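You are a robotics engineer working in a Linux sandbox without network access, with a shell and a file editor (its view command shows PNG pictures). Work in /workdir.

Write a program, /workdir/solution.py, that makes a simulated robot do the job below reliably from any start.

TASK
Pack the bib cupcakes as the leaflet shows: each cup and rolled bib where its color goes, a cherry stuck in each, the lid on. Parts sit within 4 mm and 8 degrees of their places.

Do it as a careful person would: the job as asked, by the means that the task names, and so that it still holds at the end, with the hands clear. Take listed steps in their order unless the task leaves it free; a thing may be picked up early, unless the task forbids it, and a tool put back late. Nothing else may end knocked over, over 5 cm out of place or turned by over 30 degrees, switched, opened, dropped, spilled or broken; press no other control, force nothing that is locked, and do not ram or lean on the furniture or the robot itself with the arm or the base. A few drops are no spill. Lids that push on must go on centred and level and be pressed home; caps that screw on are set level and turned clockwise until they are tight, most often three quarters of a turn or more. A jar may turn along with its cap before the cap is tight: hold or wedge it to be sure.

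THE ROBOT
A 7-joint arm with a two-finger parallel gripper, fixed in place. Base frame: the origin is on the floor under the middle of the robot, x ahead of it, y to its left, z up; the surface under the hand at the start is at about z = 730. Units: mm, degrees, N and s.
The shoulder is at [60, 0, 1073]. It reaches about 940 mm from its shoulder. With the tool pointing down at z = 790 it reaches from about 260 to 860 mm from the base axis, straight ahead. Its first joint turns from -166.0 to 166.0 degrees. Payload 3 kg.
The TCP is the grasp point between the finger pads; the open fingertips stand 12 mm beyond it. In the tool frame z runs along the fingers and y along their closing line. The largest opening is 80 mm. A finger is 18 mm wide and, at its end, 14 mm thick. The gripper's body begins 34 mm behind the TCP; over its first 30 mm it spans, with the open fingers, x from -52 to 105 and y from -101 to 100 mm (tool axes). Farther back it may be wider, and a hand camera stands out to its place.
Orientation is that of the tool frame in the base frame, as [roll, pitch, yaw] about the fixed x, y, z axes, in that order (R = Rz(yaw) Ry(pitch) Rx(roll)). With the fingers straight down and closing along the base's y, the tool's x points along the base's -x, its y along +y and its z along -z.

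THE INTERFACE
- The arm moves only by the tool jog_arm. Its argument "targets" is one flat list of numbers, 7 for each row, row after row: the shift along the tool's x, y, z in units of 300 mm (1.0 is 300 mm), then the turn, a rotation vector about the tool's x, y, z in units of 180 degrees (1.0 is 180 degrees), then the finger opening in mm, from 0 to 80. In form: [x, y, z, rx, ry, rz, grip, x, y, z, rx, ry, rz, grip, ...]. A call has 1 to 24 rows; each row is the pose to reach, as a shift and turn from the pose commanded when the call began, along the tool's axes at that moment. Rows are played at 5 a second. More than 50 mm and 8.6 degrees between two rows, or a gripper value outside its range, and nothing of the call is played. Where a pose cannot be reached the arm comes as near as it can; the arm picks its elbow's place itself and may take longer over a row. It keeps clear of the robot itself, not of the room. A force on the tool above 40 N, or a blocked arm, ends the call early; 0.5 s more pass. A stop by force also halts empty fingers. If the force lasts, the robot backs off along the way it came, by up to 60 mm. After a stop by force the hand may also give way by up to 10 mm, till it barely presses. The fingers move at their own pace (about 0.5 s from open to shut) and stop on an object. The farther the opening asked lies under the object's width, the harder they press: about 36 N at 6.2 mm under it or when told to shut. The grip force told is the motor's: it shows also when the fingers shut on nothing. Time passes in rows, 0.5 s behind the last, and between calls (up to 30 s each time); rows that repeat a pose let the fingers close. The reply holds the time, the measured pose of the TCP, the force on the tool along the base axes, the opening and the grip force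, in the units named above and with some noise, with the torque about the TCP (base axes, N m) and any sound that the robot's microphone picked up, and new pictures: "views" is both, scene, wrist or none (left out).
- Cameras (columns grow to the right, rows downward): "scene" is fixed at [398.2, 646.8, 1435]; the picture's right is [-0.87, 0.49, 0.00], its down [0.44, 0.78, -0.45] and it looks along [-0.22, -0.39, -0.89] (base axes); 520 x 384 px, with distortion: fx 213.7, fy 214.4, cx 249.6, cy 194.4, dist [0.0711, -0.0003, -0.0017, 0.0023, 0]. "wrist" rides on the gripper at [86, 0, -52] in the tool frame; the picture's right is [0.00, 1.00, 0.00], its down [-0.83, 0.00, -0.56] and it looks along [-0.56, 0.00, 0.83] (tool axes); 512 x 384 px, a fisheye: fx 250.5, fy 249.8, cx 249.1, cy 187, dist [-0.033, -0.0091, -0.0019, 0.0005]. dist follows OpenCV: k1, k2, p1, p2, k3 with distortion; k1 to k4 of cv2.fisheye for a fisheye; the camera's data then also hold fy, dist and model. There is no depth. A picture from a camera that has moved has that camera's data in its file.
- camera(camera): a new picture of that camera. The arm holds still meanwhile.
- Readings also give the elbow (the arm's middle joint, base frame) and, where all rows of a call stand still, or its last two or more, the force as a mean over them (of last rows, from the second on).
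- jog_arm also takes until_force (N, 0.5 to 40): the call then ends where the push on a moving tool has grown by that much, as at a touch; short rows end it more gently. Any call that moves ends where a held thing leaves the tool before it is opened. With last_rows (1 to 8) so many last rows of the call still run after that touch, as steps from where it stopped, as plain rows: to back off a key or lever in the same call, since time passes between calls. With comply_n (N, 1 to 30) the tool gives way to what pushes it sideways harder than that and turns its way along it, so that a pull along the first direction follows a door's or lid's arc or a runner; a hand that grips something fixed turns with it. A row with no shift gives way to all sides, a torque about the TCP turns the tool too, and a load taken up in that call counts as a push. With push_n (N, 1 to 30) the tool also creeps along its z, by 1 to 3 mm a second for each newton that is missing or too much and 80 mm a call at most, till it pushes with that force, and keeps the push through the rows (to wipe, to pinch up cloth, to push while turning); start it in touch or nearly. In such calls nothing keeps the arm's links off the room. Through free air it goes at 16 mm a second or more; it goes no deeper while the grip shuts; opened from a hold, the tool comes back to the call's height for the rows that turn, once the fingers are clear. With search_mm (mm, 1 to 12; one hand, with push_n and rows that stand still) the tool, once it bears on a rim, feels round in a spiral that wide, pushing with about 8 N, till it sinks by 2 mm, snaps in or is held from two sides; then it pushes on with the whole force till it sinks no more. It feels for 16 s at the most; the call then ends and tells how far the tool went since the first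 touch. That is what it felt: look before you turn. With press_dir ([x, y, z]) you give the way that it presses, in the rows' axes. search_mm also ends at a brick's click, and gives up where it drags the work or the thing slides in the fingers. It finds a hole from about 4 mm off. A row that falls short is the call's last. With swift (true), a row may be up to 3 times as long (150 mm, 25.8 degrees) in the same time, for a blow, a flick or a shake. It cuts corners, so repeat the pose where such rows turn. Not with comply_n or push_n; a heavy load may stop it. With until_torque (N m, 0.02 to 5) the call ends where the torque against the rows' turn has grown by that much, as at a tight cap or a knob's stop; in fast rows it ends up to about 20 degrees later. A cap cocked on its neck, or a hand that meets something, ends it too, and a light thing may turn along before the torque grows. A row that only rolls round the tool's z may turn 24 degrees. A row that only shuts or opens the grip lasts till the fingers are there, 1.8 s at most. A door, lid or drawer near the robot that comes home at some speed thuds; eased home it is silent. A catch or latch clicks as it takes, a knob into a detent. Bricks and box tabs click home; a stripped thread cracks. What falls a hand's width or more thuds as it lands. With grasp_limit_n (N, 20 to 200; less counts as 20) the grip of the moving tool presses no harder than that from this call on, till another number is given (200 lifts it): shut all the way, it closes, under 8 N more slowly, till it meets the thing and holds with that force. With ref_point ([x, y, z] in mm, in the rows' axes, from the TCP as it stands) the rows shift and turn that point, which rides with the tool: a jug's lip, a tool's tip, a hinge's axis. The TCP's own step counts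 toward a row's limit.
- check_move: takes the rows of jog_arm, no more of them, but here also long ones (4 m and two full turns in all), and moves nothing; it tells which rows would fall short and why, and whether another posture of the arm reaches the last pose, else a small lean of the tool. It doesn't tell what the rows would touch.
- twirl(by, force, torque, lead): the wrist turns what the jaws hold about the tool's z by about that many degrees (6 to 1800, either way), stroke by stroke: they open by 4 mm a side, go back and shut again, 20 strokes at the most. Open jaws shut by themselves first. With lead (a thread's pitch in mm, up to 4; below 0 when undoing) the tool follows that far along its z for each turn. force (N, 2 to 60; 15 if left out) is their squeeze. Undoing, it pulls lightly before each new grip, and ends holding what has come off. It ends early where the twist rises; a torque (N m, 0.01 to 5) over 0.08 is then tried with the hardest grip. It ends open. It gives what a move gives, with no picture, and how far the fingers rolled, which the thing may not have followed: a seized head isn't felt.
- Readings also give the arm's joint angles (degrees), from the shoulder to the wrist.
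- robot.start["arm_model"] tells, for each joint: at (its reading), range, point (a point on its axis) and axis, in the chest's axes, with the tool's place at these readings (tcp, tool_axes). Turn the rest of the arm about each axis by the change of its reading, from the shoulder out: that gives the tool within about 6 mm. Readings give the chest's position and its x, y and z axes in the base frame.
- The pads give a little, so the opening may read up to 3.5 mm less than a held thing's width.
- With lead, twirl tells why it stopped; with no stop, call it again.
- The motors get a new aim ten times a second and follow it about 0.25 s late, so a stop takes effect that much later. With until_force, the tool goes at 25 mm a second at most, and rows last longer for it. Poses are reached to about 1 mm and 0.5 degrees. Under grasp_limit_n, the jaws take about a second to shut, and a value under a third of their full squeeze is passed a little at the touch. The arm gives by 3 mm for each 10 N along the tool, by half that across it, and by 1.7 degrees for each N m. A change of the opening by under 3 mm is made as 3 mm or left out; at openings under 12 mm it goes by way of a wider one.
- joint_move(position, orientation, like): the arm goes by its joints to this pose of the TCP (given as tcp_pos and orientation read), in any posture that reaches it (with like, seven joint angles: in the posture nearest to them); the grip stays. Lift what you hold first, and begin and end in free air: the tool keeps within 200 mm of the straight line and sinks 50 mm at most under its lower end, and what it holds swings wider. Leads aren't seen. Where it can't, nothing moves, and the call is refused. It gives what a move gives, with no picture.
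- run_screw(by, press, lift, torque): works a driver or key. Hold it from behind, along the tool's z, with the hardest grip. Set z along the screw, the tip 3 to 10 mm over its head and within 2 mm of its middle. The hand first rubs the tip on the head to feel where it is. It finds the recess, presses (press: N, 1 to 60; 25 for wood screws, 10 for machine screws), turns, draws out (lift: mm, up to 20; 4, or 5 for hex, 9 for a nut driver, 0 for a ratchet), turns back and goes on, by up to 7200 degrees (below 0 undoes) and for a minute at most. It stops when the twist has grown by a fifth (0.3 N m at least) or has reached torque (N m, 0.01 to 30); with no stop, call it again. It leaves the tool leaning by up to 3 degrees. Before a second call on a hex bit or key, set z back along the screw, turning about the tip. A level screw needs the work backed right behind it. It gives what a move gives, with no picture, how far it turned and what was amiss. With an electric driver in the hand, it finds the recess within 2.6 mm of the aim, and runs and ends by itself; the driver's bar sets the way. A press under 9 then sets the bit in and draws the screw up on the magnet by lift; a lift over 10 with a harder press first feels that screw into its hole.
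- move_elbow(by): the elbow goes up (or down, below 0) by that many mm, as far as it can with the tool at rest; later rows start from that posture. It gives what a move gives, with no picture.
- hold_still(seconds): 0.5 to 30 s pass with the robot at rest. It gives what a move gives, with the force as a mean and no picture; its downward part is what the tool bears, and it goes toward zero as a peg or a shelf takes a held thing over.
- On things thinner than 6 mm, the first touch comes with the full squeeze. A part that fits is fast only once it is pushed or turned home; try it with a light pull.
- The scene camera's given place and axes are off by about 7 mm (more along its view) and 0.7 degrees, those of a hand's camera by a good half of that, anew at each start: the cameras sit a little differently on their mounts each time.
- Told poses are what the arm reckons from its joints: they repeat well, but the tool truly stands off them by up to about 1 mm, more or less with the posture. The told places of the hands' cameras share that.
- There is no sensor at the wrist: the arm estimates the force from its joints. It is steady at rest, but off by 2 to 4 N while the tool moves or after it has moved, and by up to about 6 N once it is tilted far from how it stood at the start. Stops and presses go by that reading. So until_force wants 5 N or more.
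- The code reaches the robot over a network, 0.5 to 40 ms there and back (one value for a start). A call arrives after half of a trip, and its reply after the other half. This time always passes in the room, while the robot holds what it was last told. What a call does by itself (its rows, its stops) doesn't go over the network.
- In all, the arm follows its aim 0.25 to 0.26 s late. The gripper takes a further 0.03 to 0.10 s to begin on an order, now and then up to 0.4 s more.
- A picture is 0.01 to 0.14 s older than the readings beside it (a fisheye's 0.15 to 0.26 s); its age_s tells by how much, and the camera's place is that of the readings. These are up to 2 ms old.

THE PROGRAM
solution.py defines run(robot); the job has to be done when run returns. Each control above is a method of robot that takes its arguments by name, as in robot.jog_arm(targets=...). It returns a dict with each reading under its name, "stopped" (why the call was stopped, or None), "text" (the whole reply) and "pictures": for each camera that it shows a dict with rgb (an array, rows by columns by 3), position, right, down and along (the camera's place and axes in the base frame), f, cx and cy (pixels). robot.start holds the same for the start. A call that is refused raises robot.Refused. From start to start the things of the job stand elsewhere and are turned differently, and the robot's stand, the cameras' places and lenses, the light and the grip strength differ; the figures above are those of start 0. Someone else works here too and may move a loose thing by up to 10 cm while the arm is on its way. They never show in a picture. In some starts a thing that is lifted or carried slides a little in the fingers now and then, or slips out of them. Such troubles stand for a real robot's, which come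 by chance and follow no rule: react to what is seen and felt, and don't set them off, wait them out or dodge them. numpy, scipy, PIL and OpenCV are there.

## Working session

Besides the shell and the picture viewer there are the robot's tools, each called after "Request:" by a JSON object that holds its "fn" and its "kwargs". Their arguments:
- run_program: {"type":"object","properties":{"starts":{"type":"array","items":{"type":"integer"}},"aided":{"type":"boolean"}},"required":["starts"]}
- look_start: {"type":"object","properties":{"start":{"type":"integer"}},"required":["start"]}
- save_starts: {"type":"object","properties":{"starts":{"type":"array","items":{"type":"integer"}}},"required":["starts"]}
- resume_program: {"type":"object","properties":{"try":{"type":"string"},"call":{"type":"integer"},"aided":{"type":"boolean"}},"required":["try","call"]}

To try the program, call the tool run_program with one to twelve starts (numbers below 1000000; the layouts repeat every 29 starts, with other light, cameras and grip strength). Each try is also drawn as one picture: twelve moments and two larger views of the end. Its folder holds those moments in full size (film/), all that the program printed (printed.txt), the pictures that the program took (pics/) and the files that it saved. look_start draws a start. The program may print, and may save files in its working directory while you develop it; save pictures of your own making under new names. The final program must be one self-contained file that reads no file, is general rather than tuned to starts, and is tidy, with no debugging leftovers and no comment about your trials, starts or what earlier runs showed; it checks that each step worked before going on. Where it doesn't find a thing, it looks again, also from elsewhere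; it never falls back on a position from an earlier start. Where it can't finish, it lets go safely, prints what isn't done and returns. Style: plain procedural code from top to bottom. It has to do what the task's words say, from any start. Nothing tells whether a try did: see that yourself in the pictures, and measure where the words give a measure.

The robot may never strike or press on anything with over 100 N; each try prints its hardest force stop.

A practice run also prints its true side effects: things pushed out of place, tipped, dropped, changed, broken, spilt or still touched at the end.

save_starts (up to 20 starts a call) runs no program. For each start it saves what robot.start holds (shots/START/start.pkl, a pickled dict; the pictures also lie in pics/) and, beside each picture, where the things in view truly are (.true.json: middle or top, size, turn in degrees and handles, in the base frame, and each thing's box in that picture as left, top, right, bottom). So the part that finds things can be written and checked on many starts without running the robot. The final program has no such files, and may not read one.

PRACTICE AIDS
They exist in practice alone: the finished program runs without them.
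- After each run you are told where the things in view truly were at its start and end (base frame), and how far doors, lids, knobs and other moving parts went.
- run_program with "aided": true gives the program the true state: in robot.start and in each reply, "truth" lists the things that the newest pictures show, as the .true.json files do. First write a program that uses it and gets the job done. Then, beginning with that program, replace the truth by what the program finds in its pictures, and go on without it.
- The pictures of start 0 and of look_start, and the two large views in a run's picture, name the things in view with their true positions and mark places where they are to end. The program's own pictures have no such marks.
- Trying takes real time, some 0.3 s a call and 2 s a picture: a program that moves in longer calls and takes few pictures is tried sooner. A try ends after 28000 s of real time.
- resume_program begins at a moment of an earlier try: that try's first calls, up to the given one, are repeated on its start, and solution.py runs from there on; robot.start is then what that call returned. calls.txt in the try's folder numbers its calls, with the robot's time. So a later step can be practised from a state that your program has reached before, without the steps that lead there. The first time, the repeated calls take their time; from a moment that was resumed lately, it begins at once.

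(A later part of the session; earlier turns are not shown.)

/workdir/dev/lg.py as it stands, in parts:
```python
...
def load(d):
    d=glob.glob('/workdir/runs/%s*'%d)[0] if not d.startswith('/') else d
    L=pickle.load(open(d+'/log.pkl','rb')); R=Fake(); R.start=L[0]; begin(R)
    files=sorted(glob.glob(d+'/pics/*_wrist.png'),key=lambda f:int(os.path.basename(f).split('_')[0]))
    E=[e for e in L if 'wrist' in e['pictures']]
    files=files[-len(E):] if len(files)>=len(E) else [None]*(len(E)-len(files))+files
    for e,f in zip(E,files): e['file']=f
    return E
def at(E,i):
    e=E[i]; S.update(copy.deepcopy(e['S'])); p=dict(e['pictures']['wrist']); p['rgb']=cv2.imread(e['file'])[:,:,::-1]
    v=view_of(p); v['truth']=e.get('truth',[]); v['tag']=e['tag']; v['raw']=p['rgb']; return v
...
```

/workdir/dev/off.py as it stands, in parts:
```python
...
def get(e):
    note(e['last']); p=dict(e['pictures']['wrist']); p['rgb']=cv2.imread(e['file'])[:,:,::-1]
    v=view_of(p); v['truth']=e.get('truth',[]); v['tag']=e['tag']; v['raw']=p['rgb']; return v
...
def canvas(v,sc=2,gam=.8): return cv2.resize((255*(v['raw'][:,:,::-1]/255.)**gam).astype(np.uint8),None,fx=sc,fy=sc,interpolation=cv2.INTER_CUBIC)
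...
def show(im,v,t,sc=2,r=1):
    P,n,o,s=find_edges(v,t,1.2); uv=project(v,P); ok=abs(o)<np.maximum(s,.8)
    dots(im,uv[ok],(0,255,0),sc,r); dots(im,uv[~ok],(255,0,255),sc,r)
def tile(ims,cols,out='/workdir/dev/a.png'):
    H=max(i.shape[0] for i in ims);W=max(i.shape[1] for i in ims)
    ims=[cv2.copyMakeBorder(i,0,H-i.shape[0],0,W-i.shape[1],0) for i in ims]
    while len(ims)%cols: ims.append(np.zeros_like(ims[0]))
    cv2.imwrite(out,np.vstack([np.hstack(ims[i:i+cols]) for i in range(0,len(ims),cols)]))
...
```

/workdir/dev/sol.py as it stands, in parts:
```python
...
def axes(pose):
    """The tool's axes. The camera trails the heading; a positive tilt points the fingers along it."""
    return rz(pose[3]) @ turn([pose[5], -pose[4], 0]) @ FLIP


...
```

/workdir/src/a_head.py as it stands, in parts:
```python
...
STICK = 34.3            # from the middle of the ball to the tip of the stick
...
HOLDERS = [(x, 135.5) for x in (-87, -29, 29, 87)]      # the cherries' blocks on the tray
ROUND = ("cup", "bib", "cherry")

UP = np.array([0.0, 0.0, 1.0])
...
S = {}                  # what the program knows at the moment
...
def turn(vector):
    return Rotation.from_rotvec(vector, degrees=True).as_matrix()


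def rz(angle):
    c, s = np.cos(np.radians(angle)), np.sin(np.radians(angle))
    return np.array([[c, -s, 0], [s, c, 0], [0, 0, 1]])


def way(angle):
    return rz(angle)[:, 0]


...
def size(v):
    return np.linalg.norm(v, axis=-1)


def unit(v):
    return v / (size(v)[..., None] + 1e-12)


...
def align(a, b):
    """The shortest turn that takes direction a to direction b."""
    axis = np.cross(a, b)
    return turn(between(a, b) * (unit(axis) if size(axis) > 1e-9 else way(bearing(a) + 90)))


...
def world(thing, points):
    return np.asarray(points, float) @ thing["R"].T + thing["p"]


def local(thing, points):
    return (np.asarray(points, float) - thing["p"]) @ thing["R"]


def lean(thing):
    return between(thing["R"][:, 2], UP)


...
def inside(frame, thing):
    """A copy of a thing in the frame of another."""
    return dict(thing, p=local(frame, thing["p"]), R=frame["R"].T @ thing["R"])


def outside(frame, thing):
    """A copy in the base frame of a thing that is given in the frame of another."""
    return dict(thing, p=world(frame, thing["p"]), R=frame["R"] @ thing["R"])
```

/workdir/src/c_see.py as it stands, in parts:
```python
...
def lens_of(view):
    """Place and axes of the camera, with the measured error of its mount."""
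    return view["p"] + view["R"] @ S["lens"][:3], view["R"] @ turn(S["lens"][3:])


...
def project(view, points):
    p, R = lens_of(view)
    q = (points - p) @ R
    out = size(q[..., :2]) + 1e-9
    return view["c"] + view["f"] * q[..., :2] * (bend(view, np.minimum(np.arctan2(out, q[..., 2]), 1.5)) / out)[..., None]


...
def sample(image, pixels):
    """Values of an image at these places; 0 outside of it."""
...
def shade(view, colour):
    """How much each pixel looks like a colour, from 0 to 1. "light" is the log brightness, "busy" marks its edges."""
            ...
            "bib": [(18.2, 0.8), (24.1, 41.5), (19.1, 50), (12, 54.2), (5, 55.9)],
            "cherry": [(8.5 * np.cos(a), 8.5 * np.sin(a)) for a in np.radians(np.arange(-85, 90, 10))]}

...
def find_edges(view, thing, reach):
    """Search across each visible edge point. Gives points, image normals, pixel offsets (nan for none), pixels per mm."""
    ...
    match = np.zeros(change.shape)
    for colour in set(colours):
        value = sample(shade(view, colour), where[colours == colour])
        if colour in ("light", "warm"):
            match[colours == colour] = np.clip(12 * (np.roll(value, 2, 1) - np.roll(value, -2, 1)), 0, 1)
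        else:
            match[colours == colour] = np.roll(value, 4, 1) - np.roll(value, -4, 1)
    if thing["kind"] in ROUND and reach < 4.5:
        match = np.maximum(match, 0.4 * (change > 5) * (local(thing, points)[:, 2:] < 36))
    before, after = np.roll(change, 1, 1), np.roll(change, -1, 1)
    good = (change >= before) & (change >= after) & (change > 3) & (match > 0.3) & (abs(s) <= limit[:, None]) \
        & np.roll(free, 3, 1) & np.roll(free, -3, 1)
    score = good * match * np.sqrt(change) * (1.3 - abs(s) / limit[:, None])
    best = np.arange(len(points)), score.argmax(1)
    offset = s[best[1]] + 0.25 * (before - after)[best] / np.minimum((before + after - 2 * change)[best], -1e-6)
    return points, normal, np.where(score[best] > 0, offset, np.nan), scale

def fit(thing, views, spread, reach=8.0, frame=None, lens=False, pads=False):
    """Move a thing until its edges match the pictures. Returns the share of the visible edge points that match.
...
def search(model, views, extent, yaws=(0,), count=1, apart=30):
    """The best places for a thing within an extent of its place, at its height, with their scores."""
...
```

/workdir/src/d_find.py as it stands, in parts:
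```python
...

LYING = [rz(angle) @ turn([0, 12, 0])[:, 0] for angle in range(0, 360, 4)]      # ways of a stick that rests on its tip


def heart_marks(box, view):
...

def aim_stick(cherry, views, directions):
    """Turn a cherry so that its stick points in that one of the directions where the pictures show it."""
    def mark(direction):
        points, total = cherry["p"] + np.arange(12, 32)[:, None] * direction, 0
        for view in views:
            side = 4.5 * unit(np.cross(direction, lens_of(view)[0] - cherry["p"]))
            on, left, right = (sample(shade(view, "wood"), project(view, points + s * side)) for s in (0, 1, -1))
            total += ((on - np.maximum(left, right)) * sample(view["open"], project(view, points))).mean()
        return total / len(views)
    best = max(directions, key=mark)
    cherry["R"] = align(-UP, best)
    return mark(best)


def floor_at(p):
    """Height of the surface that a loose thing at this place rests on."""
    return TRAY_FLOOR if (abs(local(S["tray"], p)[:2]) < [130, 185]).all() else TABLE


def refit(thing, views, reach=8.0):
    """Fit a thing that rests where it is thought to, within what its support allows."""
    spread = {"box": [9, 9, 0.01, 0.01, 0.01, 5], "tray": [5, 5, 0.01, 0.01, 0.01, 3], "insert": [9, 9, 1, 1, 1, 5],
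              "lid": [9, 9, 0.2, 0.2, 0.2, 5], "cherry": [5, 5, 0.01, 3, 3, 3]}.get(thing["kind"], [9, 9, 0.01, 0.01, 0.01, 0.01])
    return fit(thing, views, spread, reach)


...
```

View /workdir/runs/021_start64/film.png

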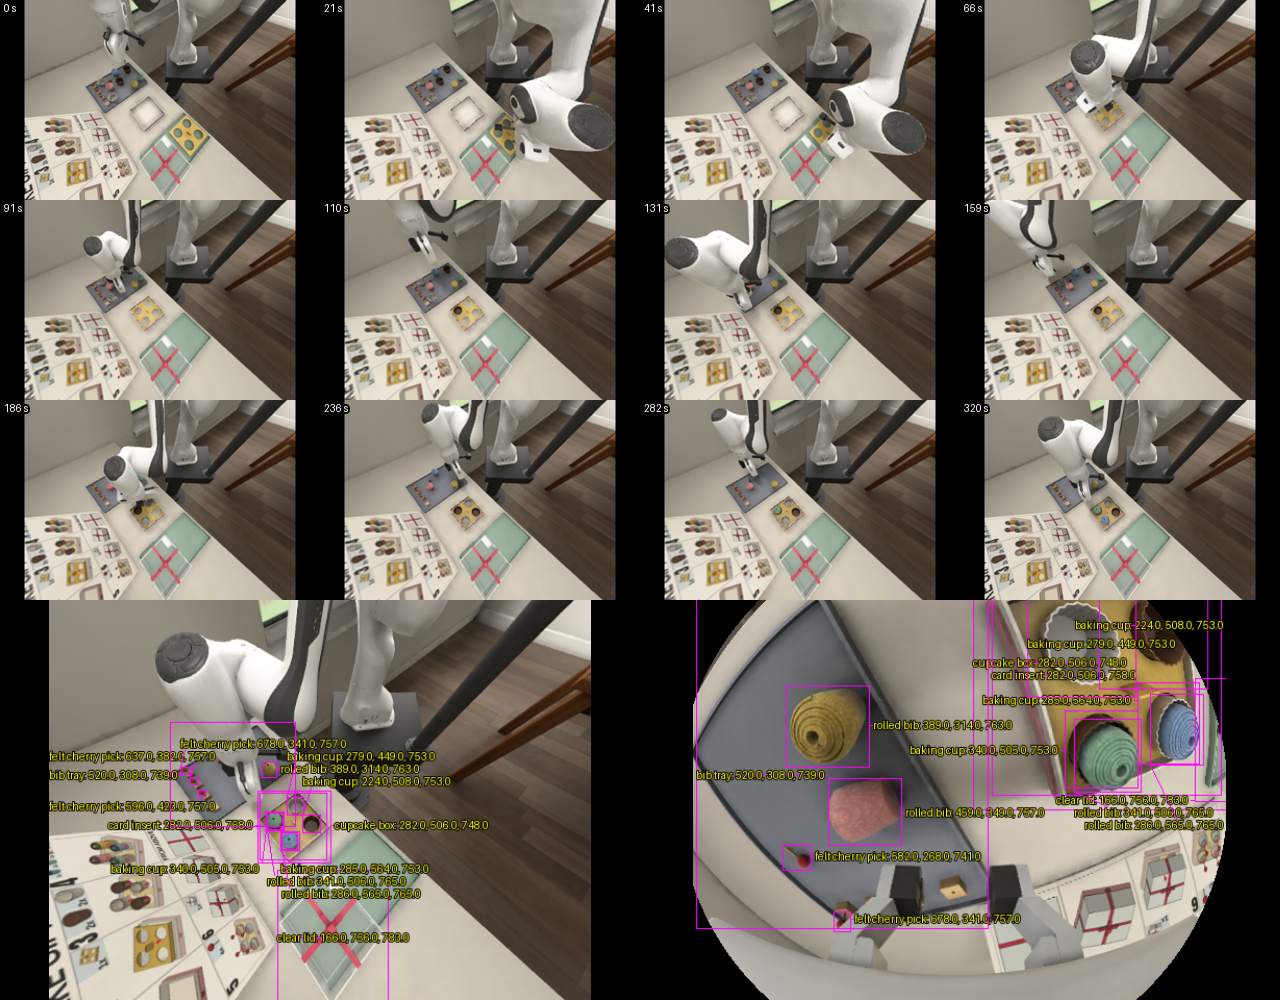

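```bash
cd /workdir; grep -h " load \[" runs/02[1-4]*/trace.txt | cut -c1-170 | awk '{$1="";$2="";print}' | sort | cut -c1-140 | grep -v cherry | head -70
```

```text
  pack_insert/bring: load [ 0. 0.2 37.4] [-0.0, -0.0, -1.0] w 2.0 err [-0.5 1.3 0.7] yaw 0.2 lean 0.4/0 0.93 0.93 1
  pack_insert/bring: load [ 0.4 -0.1 38.6] [-0.0, -0.0, -1.0] w 1.9 err [-0.4 0.7 0.3] yaw -0.1 lean 0.6/0 0.95 0.95 1
  pack_insert/bring: load [-0.2 0.2 34.7] [0.0, -0.01, -1.0] w 1.9
  pack_insert/bring: load [-0.5 0. 35.1] [0.0, -0.0, -1.0] w 1.9
  pack_insert/bring: load [-0.5 0.5 39.1] [0.0, -0.01, -1.0] w 2.0 err [-0.3 1.1 0.4] yaw 0.3 lean 0.2/0 0.96 0.96 1
  pack_insert/bring: load [-0.6 -0.3 39.3] [0.01, -0.0, -1.0] w 2.0 err [-0.8 -0.2 -0.9] yaw 0.3 lean 0.6/0 0.95 0.95 1
  pack_insert/bring: load [-1. -0.4 38.4] [0.0, -0.01, -1.0] w 1.9 err [-1.2 1.1 0.7] yaw 0.2 lean 0.3/0 0.93 0.93 1
  pack_lid/bring: load [ -1. 0.2 101.9] [0.0, 0.0, -1.0] w 17.7
  pack_lid/bring: load [32.4 0.1 96.1] [-0.34, -0.0, -0.94] w 17.6 err [-0.3 0.6 -1.1] yaw -0.1 lean 0.2/0 0.74 0.74 19
  pack_round/bring: load [ -0.1 -19. 41.6] [0.0, -0.17, -0.98] w 3.7
  pack_round/bring: load [ -0.1 -20.1 41.5] [0.02, -0.16, -0.99] w 3.3 err [ 1. -0.7 -0.1] lean 1.6/1 0.89 0.89 1
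  pack_round/bring: load [ -0.4 -20.2 42.2] [0.02, -0.15, -0.99] w 3.7
  pack_round/bring: load [ -0.5 -19.2 41.1] [0.02, -0.18, -0.98] w 4.1 err [0.4 0.9 0. ] lean 1.2/1 0.82 0.82 1
  pack_round/bring: load [ -0.7 -18.7 40.1] [0.03, -0.18, -0.98] w 3.0 err [-0.2 0.9 -0.2] lean 1.9/0 1.0 1.0 1
  pack_round/bring: load [ -0.7 -19.8 42.6] [0.03, -0.16, -0.99] w 3.7
  pack_round/bring: load [ 0.2 -18.8 39.7] [0.02, -0.18, -0.98] w 3.3 err [0.6 0.2 1.2] lean 1.5/1 0.66 0.67 19
  pack_round/bring: load [ 0.2 19.1 41.4] [0.01, 0.17, -0.98] w 3.1 err [-0.5 0.6 0.4] lean 0.8/1 0.98 0.98 1
  pack_round/bring: load [ 0.2 19.3 40. ] [-0.0, 0.17, -0.98] w 3.8 err [-1. 0.5 1.1] lean 0.7/1 0.9 0.9 1
  pack_round/bring: load [ 0.3 -19.2 39.1] [0.04, -0.17, -0.98] w 4.0 err [-0.9 0.2 1.6] lean 2.0/2 0.75 0.82 19
  pack_round/bring: load [ 0.3 0.3 48.5] [0.0, -0.0, -1.0] w 46.2
  pack_round/bring: load [ 0.4 -0.1 43.6] [0.0, 0.0, -1.0] w 46.2 err [-0.5 0.6 1.1] lean 0.3/0 0.85 0.85 1
  pack_round/bring: load [ 0.4 18.8 39.7] [0.0, 0.18, -0.98] w 2.9
  pack_round/bring: load [ 0.6 -0.1 44.4] [-0.01, 0.0, -1.0] w 45.5 err [-0. 0.2 1. ] lean 0.6/1 0.77 0.77 1
  pack_round/bring: load [ 0.6 -18.6 41. ] [-0.01, -0.18, -0.98] w 3.4
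  pack_round/bring: load [ 0.6 19.5 40.7] [-0.0, 0.16, -0.99] w 3.7
  pack_round/bring: load [ 0.7 -18.8 40.8] [-0.0, -0.18, -0.98] w 3.0 err [-1. 0.5 0.8] lean 1.3/0 0.98 0.98 1
  pack_round/bring: load [ 0.8 18.8 39.5] [-0.01, 0.17, -0.99] w 2.9
  pack_round/bring: load [ 0.8 19.4 40.4] [0.01, 0.17, -0.98] w 3.7
  pack_round/bring: load [ 0.9 -19.4 40.6] [0.02, -0.17, -0.98] w 3.7 err [-0. -0.5 1.3] lean 0.8/1 0.52 0.6 19
  pack_round/bring: load [ 1.1 -0.3 43.8] [0.0, 0.01, -1.0] w 44.8 err [-0.2 0.4 1.2] lean 0.4/0 0.91 0.91 1
  pack_round/bring: load [ 1.1 -19.5 40.5] [-0.01, -0.16, -0.99] w 4.1 err [-0.1 -0.2 0.5] lean 0.8/0 0.42 0.43 19
  pack_round/bring: load [ 1.1 0.3 43.3] [-0.0, -0.01, -1.0] w 45.6 err [-0.6 0.8 1.8] lean 0.4/0 0.88 0.88 1
  pack_round/bring: load [ 1.2 19.1 41.2] [0.0, 0.18, -0.98] w 3.3 err [-0.3 0.2 0.7] lean 0.6/1 0.9 0.9 1
  pack_round/bring: load [ 1.3 -0. 44.4] [0.01, -0.0, -1.0] w 45.1 err [-0.4 0.6 1.3] lean 0.2/0 0.82 0.82 1
  pack_round/bring: load [ 1.3 19.1 39.7] [-0.05, 0.16, -0.99] w 3.8 err [-0.5 -0. 1.1] lean 2.6/1 0.75 0.79 19
  pack_round/bring: load [-0.1 0.2 44.1] [-0.0, 0.0, -1.0] w 45.8
  pack_round/bring: load [-0.1 19. 40.4] [0.01, 0.18, -0.98] w 3.1 err [-0.6 -0. 0.1] lean 1.7/1 0.98 0.98 1
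  pack_round/bring: load [-0.3 18.5 40.7] [0.02, 0.18, -0.98] w 3.1 err [ 0.2 -0.3 0.4] lean 1.1/0 0.75 0.82 19
  pack_round/bring: load [-0.4 -0.2 43.7] [-0.0, 0.0, -1.0] w 44.9 err [0.1 0.3 0.7] lean 0.2/0 0.83 0.83 1
  pack_round/bring: load [-0.5 -0.2 43.8] [0.01, 0.0, -1.0] w 46.4 err [-0.6 -0.3 1.5] lean 0.5/0 0.71 0.71 19
  pack_round/bring: load [-0.9 19.3 42.1] [0.03, 0.17, -0.99] w 3.7
  pack_round/bring: load [-1. -0.3 44.2] [0.03, 0.01, -1.0] w 44.6
  pack_round/bring: load [-1.7 19.6 42.5] [0.03, 0.16, -0.99] w 3.4
  pack_round/bring: load [-2. 0.2 45.5] [0.04, -0.01, -1.0] w 45.5 err [ 0.4 0.1 -1.3] lean 2.3/0 0.71 0.77 19
  pack_round/bring: load [-4.6 0.7 48.2] [0.13, -0.01, -0.99] w 46.8
  pack_round/bring: load [-5.8 0.9 44.9] [0.13, -0.01, -0.99] w 46.5
  pack_round/bring: load [-6. 0.1 45.4] [0.18, -0.0, -0.98] w 45.9
  pack_round/bring: load [-7. -0.5 46.6] [0.2, 0.01, -0.98] w 45.6
  pack_round/bring: load [-7.4 -0.5 47. ] [0.2, 0.01, -0.98] w 45.6
  pack_round/bring: load [-7.5 -0.1 47.7] [0.13, 0.01, -0.99] w 45.6
  pack_round/bring: load [-7.5 -0.5 46.9] [0.2, 0.01, -0.98] w 45.6
  pack_round/bring: load [-7.6 -0.1 46.9] [0.19, 0.01, -0.98] w 45.6
```

```bash
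cd /workdir; cp -r src dev/src_ctx4; python - <<'E'
import re
def sub(f,a,b,n=1):
    s=open(f).read(); assert s.count(a)>=1,(f,a); open(f,'w').write(s.replace(a,b) if n==0 else s.replace(a,b,n))
c='src/c_see.py'; d='src/d_find.py'; a='src/a_head.py'
sub(c,'''[(8.5 * np.cos(a), 8.5 * np.sin(a)) for''','''[(8.7 * np.cos(a), 8.7 * np.sin(a)) for''')
sub(c,'''        match = np.maximum(match, 0.4 * (change > 5) * (local(thing, points)[:, 2:] < 36))''',
'''        shaded = (local(thing, points)[:, 2] < 36) & (colours != "wood")
        match = np.maximum(match, 0.4 * (change > 5) * shaded[:, None])''')
sub(a,'''ROUND = ("cup", "bib", "cherry")''','''ROUND = ("cup", "bib", "cherry")
MIDDLE = {"insert": 24, "lid": 48, "cup": 19, "bib": 28, "cherry": 0}       # above the thing's place''')
sub(a,'''def lean(thing):''','''def middle_of(thing):
    return world(thing, UP * MIDDLE[thing["kind"]])


def lean(thing):''')
s=open(d).read()
i=s.index('def aim_stick'); j=s.index('def floor_at')
s=s[:i]+'''def aim_stick(cherry, views, directions):
    """Turn a cherry so that its stick points in that one of the directions where the pictures show it best."""
    marks, run = 0, np.r_[12:34, 36:42]
    for view in views:
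        points = cherry["p"] + run[:, None, None] * directions
        side = 4.5 * unit(np.cross(directions, lens_of(view)[0] - cherry["p"]))
        on, left, right = (sample(shade(view, "wood"), project(view, points + s * side)) for s in (0, 1, -1))
        marks += np.where(run < STICK, 1 / 22, -1 / 12) @ ((on - (left + right) / 2) * sample(view["open"], project(view, points)))
    cherry["R"] = align(-UP, directions[marks.argmax()])
    return marks.max() / len(views)


'''+s[j:]
s=s.replace('''LYING = [rz(angle) @ turn([0, 12, 0])[:, 0] for angle in range(0, 360, 4)]      # ways of a stick that rests on its tip

''','''def fan(angles, step):
    """Directions all round that stand off from straight down by these angles."""
    return np.array([way(heading) * np.sin(angle) - UP * np.cos(angle) for angle in np.radians(angles)
                     for heading in np.linspace(0, 360, int(360 * np.sin(angle) / step) + 1, endpoint=False)])

''').replace('LYING','fan([78], 4)')
open(d,'w').write(s)
E
cd dev; cat > q14.py <<'E'
from lg import *
ims=[]
for run,pics in (('024_start70',(48,49,54,55,73,83)),('024_start60',(55,)),('022_start64',(53,58,63))):
    E=load(run)
    for i in pics:
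        v=at(E,i); held=outside(v['tool'],S['load']); p0=inside(v['tool'],held); R0=held['R'].copy()
        fit(held,[v],[1.5,0.5,1.5,.01,.01,.01],6,v['tool'])
        m=aim_stick(held,[v],fan(range(0,31,2),2)@R0.T)
        q=fit(held,[v],[1.5,0.5,1.5,4,4,4],2.5,v['tool']); l=inside(v['tool'],held)
        T=min([t for t in v['truth'] if 'cherry' in t['name']],key=lambda t:size(t['centre']-held['p']))
        P,n,o,s=find_edges(v,held,4)
        L=local(held,P); tip=L[:,2]<-32.6
        print(i,'%.2f %.2f'%(m,q),'was',p0['p'],p0['R'][0,2].round(2),'now',l['p'],l['R'][:2,2].round(2).tolist(),'err',(world(held,-UP*12.7)-T['centre'])@v['tool']['R'],'lean %.1f/%d'%(lean(held),T['tilt']),'ball off %.2f'%np.nanmedian((o/s)[L[:,2]>-9]), o[-8:][[0,-1]])
        sc=6;h=42;im=canvas(v,sc,.7); show(im,v,held,sc,2); c=project(v,world(held,-UP*20)).astype(int)
        ims.append(im[(c[1]-h)*sc:(c[1]+h)*sc,(c[0]-9)*sc:(c[0]+9)*sc][::-1,::-1].copy())
tile(ims,10)
E=load('024_start70'); v=at(E,53); t=min([t for t in S['things'] if t['kind']=='cherry' and not t.get('packed')],key=lambda t:size(t['p']-S['pose'][:3]))
T=min([x for x in v['truth'] if 'cherry' in x['name']],key=lambda x:size(x['centre']-t['p'])); print(t['p'],T['centre'],T['tilt'])
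t['p']=search(dict(t,R=np.eye(3)),[v],12)[0]['p']; print(t['p'],refit(t,[v],8),t['p'],lean(t))
E
python q14.py
```

```text
48 0.84 0.98 was [ 0.  -0.1  1.9] 0.0 now [-0.5  0.3  1.2] [0.04, -0.04] err [-1.2 -0.5 -1. ] lean 5.5/6 ball off 0.05 [-0.  -0.3]
49 0.89 0.96 was [0.9 0.  0.3] -0.0 now [-0.2  0.1  1.2] [0.03, -0.05] err [-0.3 -0.2 -1.5] lean 2.0/3 ball off 0.01 [ 0.5 -0.4]
54 0.75 0.88 was [-0.1 -0.   2.8] 0.0 now [-0.8 -0.3  1.1] [0.07, 0.06] err [ 1.2 -0.4 -1.6] lean 5.3/5 ball off -0.09 [5.  0.1]
55 0.88 0.96 was [-1.2 -0.1  1.3] 0.21 now [-1.6 -0.1  1.1] [-0.13, 0.1] err [ 0.4 -0.1 -1.5] lean 19.8/21 ball off 0.04 [-0.  -0.1]
73 0.87 0.88 was [-4.8  0.   5.5] -0.62 now [-3.1 -0.3  3.9] [-0.61, 0.0] err [ 1.8 -1.3 -1.6] lean 0.8/1 ball off -0.20 [-0.3  0.5]
83 0.88 0.90 was [-5.   0.   6.4] -0.62 now [-4.5 -0.2  5.5] [-0.63, 0.01] err [-0.3 -0.6 -0.7] lean 1.0/3 ball off -0.05 [nan 0.1]
55 0.93 0.94 was [-5.5 -0.   6.8] -0.62 now [-4.2  0.3  6.1] [-0.88, 0.01] err [ 3.7  0.8 -5. ] lean 23.2/1 ball off 0.05 [ 0.  -0.3]
53 0.91 0.68 was [ 0.1 -0.   1.9] 0.01 now [-0.6 -0.2  1.4] [0.15, -0.02] err [-2.4 -0.2 -0.7] lean 8.2/3 ball off -0.02 [6.4 6.8]
58 0.99 0.98 was [0.2 0.  1.8] 0.0 now [-1.   0.3  1.9] [0.03, -0.04] err [-1.7  0.6 -0.9] lean 2.8/3 ball off 0.07 [ 0.1 -0.1]
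63 0.90 0.96 was [-0.3 -0.   2.3] -0.0 now [-0.7  0.1  2.1] [0.03, -0.03] err [-2.1 -0.1 -0.1] lean 2.5/3 ball off 0.16 [ 1.9 -0.5]
[700.3 458.  769.5] [700.0, 458.0, 757.0] 3
[700.3 454.  769.5] 0.8571428571428571 [699.6 454.9 769.5] 0.11134127007295587
```

View /workdir/dev/a.png

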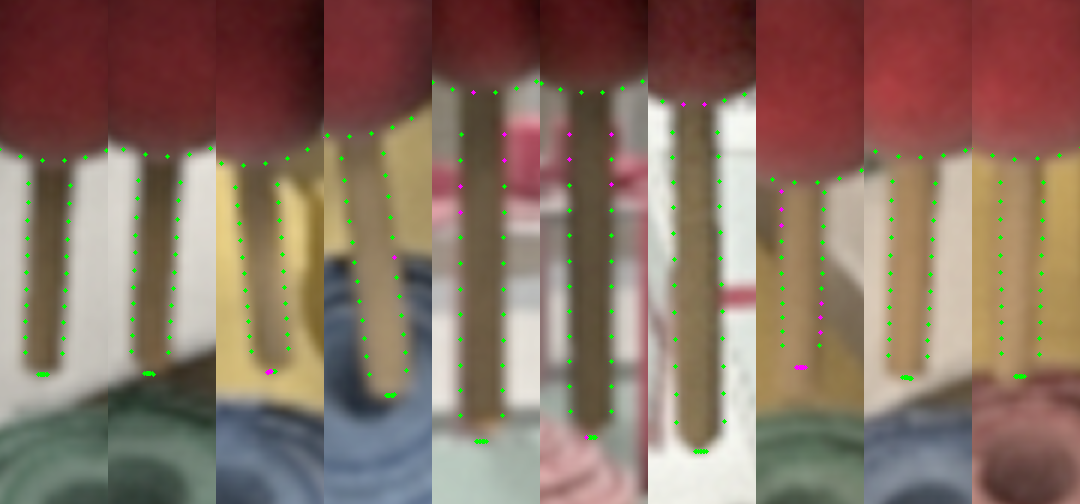

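```bash
cd /workdir/dev; cat > q15.py <<'E'
from lg import *
L=pickle.load(open('/workdir/runs/024_start70/log.pkl','rb'))
out=[]
for a,b in zip(L[1:],L[2:]):
    if b['call']=='camera' and a['call']=='jog_arm' and not a['stopped']:
        P=a['S']['pose']; tgt=P[:3]+axes(P)@np.array(a['row'][:3])*300
        out.append((b['n'],b['tag'].split('/')[-1],(np.array(a['tcp_pos'])-tgt).round(1).tolist(),b['pictures']['wrist'].get('age_s')))
for o in out[40:70]: print(o)
print(b['pictures'].keys(), L[220]['pictures']['wrist'].keys())
E=load('024_start70')
for i in (47,53,69,72,79):
    v=at(E,i); t=min([t for t in S['things'] if t['kind']=='cherry' and not t.get('packed')],key=lambda t:size(t['p']-S['pose'][:3]))
    T=min([x for x in v['truth'] if 'cherry' in x['name']],key=lambda x:size(x['centre']-t['p'])); p0=t['p'].copy()
    q=fit(t,[v],[9,9,9,3,3,3],8); print(i,p0,T['centre'],T['tilt'],'free',t['p'],q, 'pose',S['pose'].round())
v=at(E,53); im=canvas(v,3)
for t in S['things']:
    if t['kind'] in('cherry','tray'): show(im,v,t,3,1)
cv2.imwrite('a.png',im[300:900,300:1200][::-1,::-1])
E
python q15.py
```

```text
(173, 'take', [0.6, 0.4, -0.3], 0.195)
(181, 'measure_load', [1.3, 0.1, -0.3], 0.216)
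(188, 'inspect', [0.4, 0.3, -0.4], 0.206)
(190, 'read_tray', [-0.6, -0.6, -0.1], 0.202)
(192, 'read_tray', [0.4, 0.8, 0.4], 0.208)
(194, 'take', [1.0, -0.1, 0.7], 0.205)
(202, 'measure_load', [-0.3, 0.9, 1.2], 0.191)
(207, 'measure_load', [0.3, 0.5, -0.6], 0.207)
(214, 'inspect', [0.3, 0.1, -0.4], 0.191)
(216, 'read_tray', [-0.1, -0.3, -1.3], 0.206)
(218, 'read_tray', [-0.8, 0.5, -0.2], 0.212)
(220, 'take', [0.4, -0.0, 0.5], 0.211)
(228, 'measure_load', [0.5, 0.5, -1.1], 0.188)
(233, 'measure_load', [-0.2, -0.3, 0.7], 0.195)
(240, 'inspect', [-0.2, 0.5, 0.6], 0.186)
(242, 'read_tray', [-0.3, -1.3, 0.3], 0.19)
(244, 'read_tray', [0.3, 1.1, -0.3], 0.196)
(246, 'measure_stick', [-0.5, -0.5, 0.2], 0.214)
(249, 'measure_stick', [0.1, 0.1, -0.5], 0.2)
(254, 'read_tray', [0.1, 0.3, 0.3], 0.196)
(256, 'measure_stick', [-0.3, -0.4, 0.2], 0.187)
(259, 'measure_stick', [-0.2, 0.3, -0.3], 0.215)
(261, 'read_tray', [0.3, -0.0, 0.7], 0.214)
(263, 'read_tray', [-0.3, 0.5, -0.5], 0.197)
(265, 'measure_stick', [0.3, -0.3, -1.0], 0.191)
(268, 'measure_stick', [0.3, -0.0, -0.2], 0.196)
(270, 'take', [0.1, 0.2, 0.1], 0.186)
(284, 'measure_stick', [-0.4, 0.7, 0.2], 0.194)
(287, 'measure_stick', [-0.3, -0.1, -1.2], 0.204)
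(289, 'take', [0.6, 0.6, 0.7], 0.206)
dict_keys(['wrist']) dict_keys(['position', 'right', 'down', 'along', 'f', 'cx', 'cy', 'fy', 'dist', 'model', 'age_s'])
47 [660.5 497.9 769.5] [661.0, 499.0, 757.0] 5 free [660.9 501.9 765.2] 0.9473684210526315 pose [662. 498. 834. 105.   0.  -0.]
53 [700.3 458.  769.5] [700.0, 458.0, 757.0] 3 free [698.4 458.7 764.1] 1.0 pose [701. 458. 834. 105.   0.   0.]
69 [749.5 384.2 743.8] [748.0, 373.0, 741.0] 78 free [752.4 379.4 733.7] 0.9264705882352942 pose [750. 384. 811. -59.   0.  -0.]
72 [554.9 271.7 743.8] [552.0, 259.0, 741.0] 78 free [555.  271.7 742.8] 1.0 pose [565. 310. 801.  76. -39.  -0.]
79 [705.8 335.4 743.8] [718.0, 338.0, 741.0] 78 free [712.4 336.6 733.4] 0.9393939393939394 pose [706. 336. 811.  12.   0.   0.]
```

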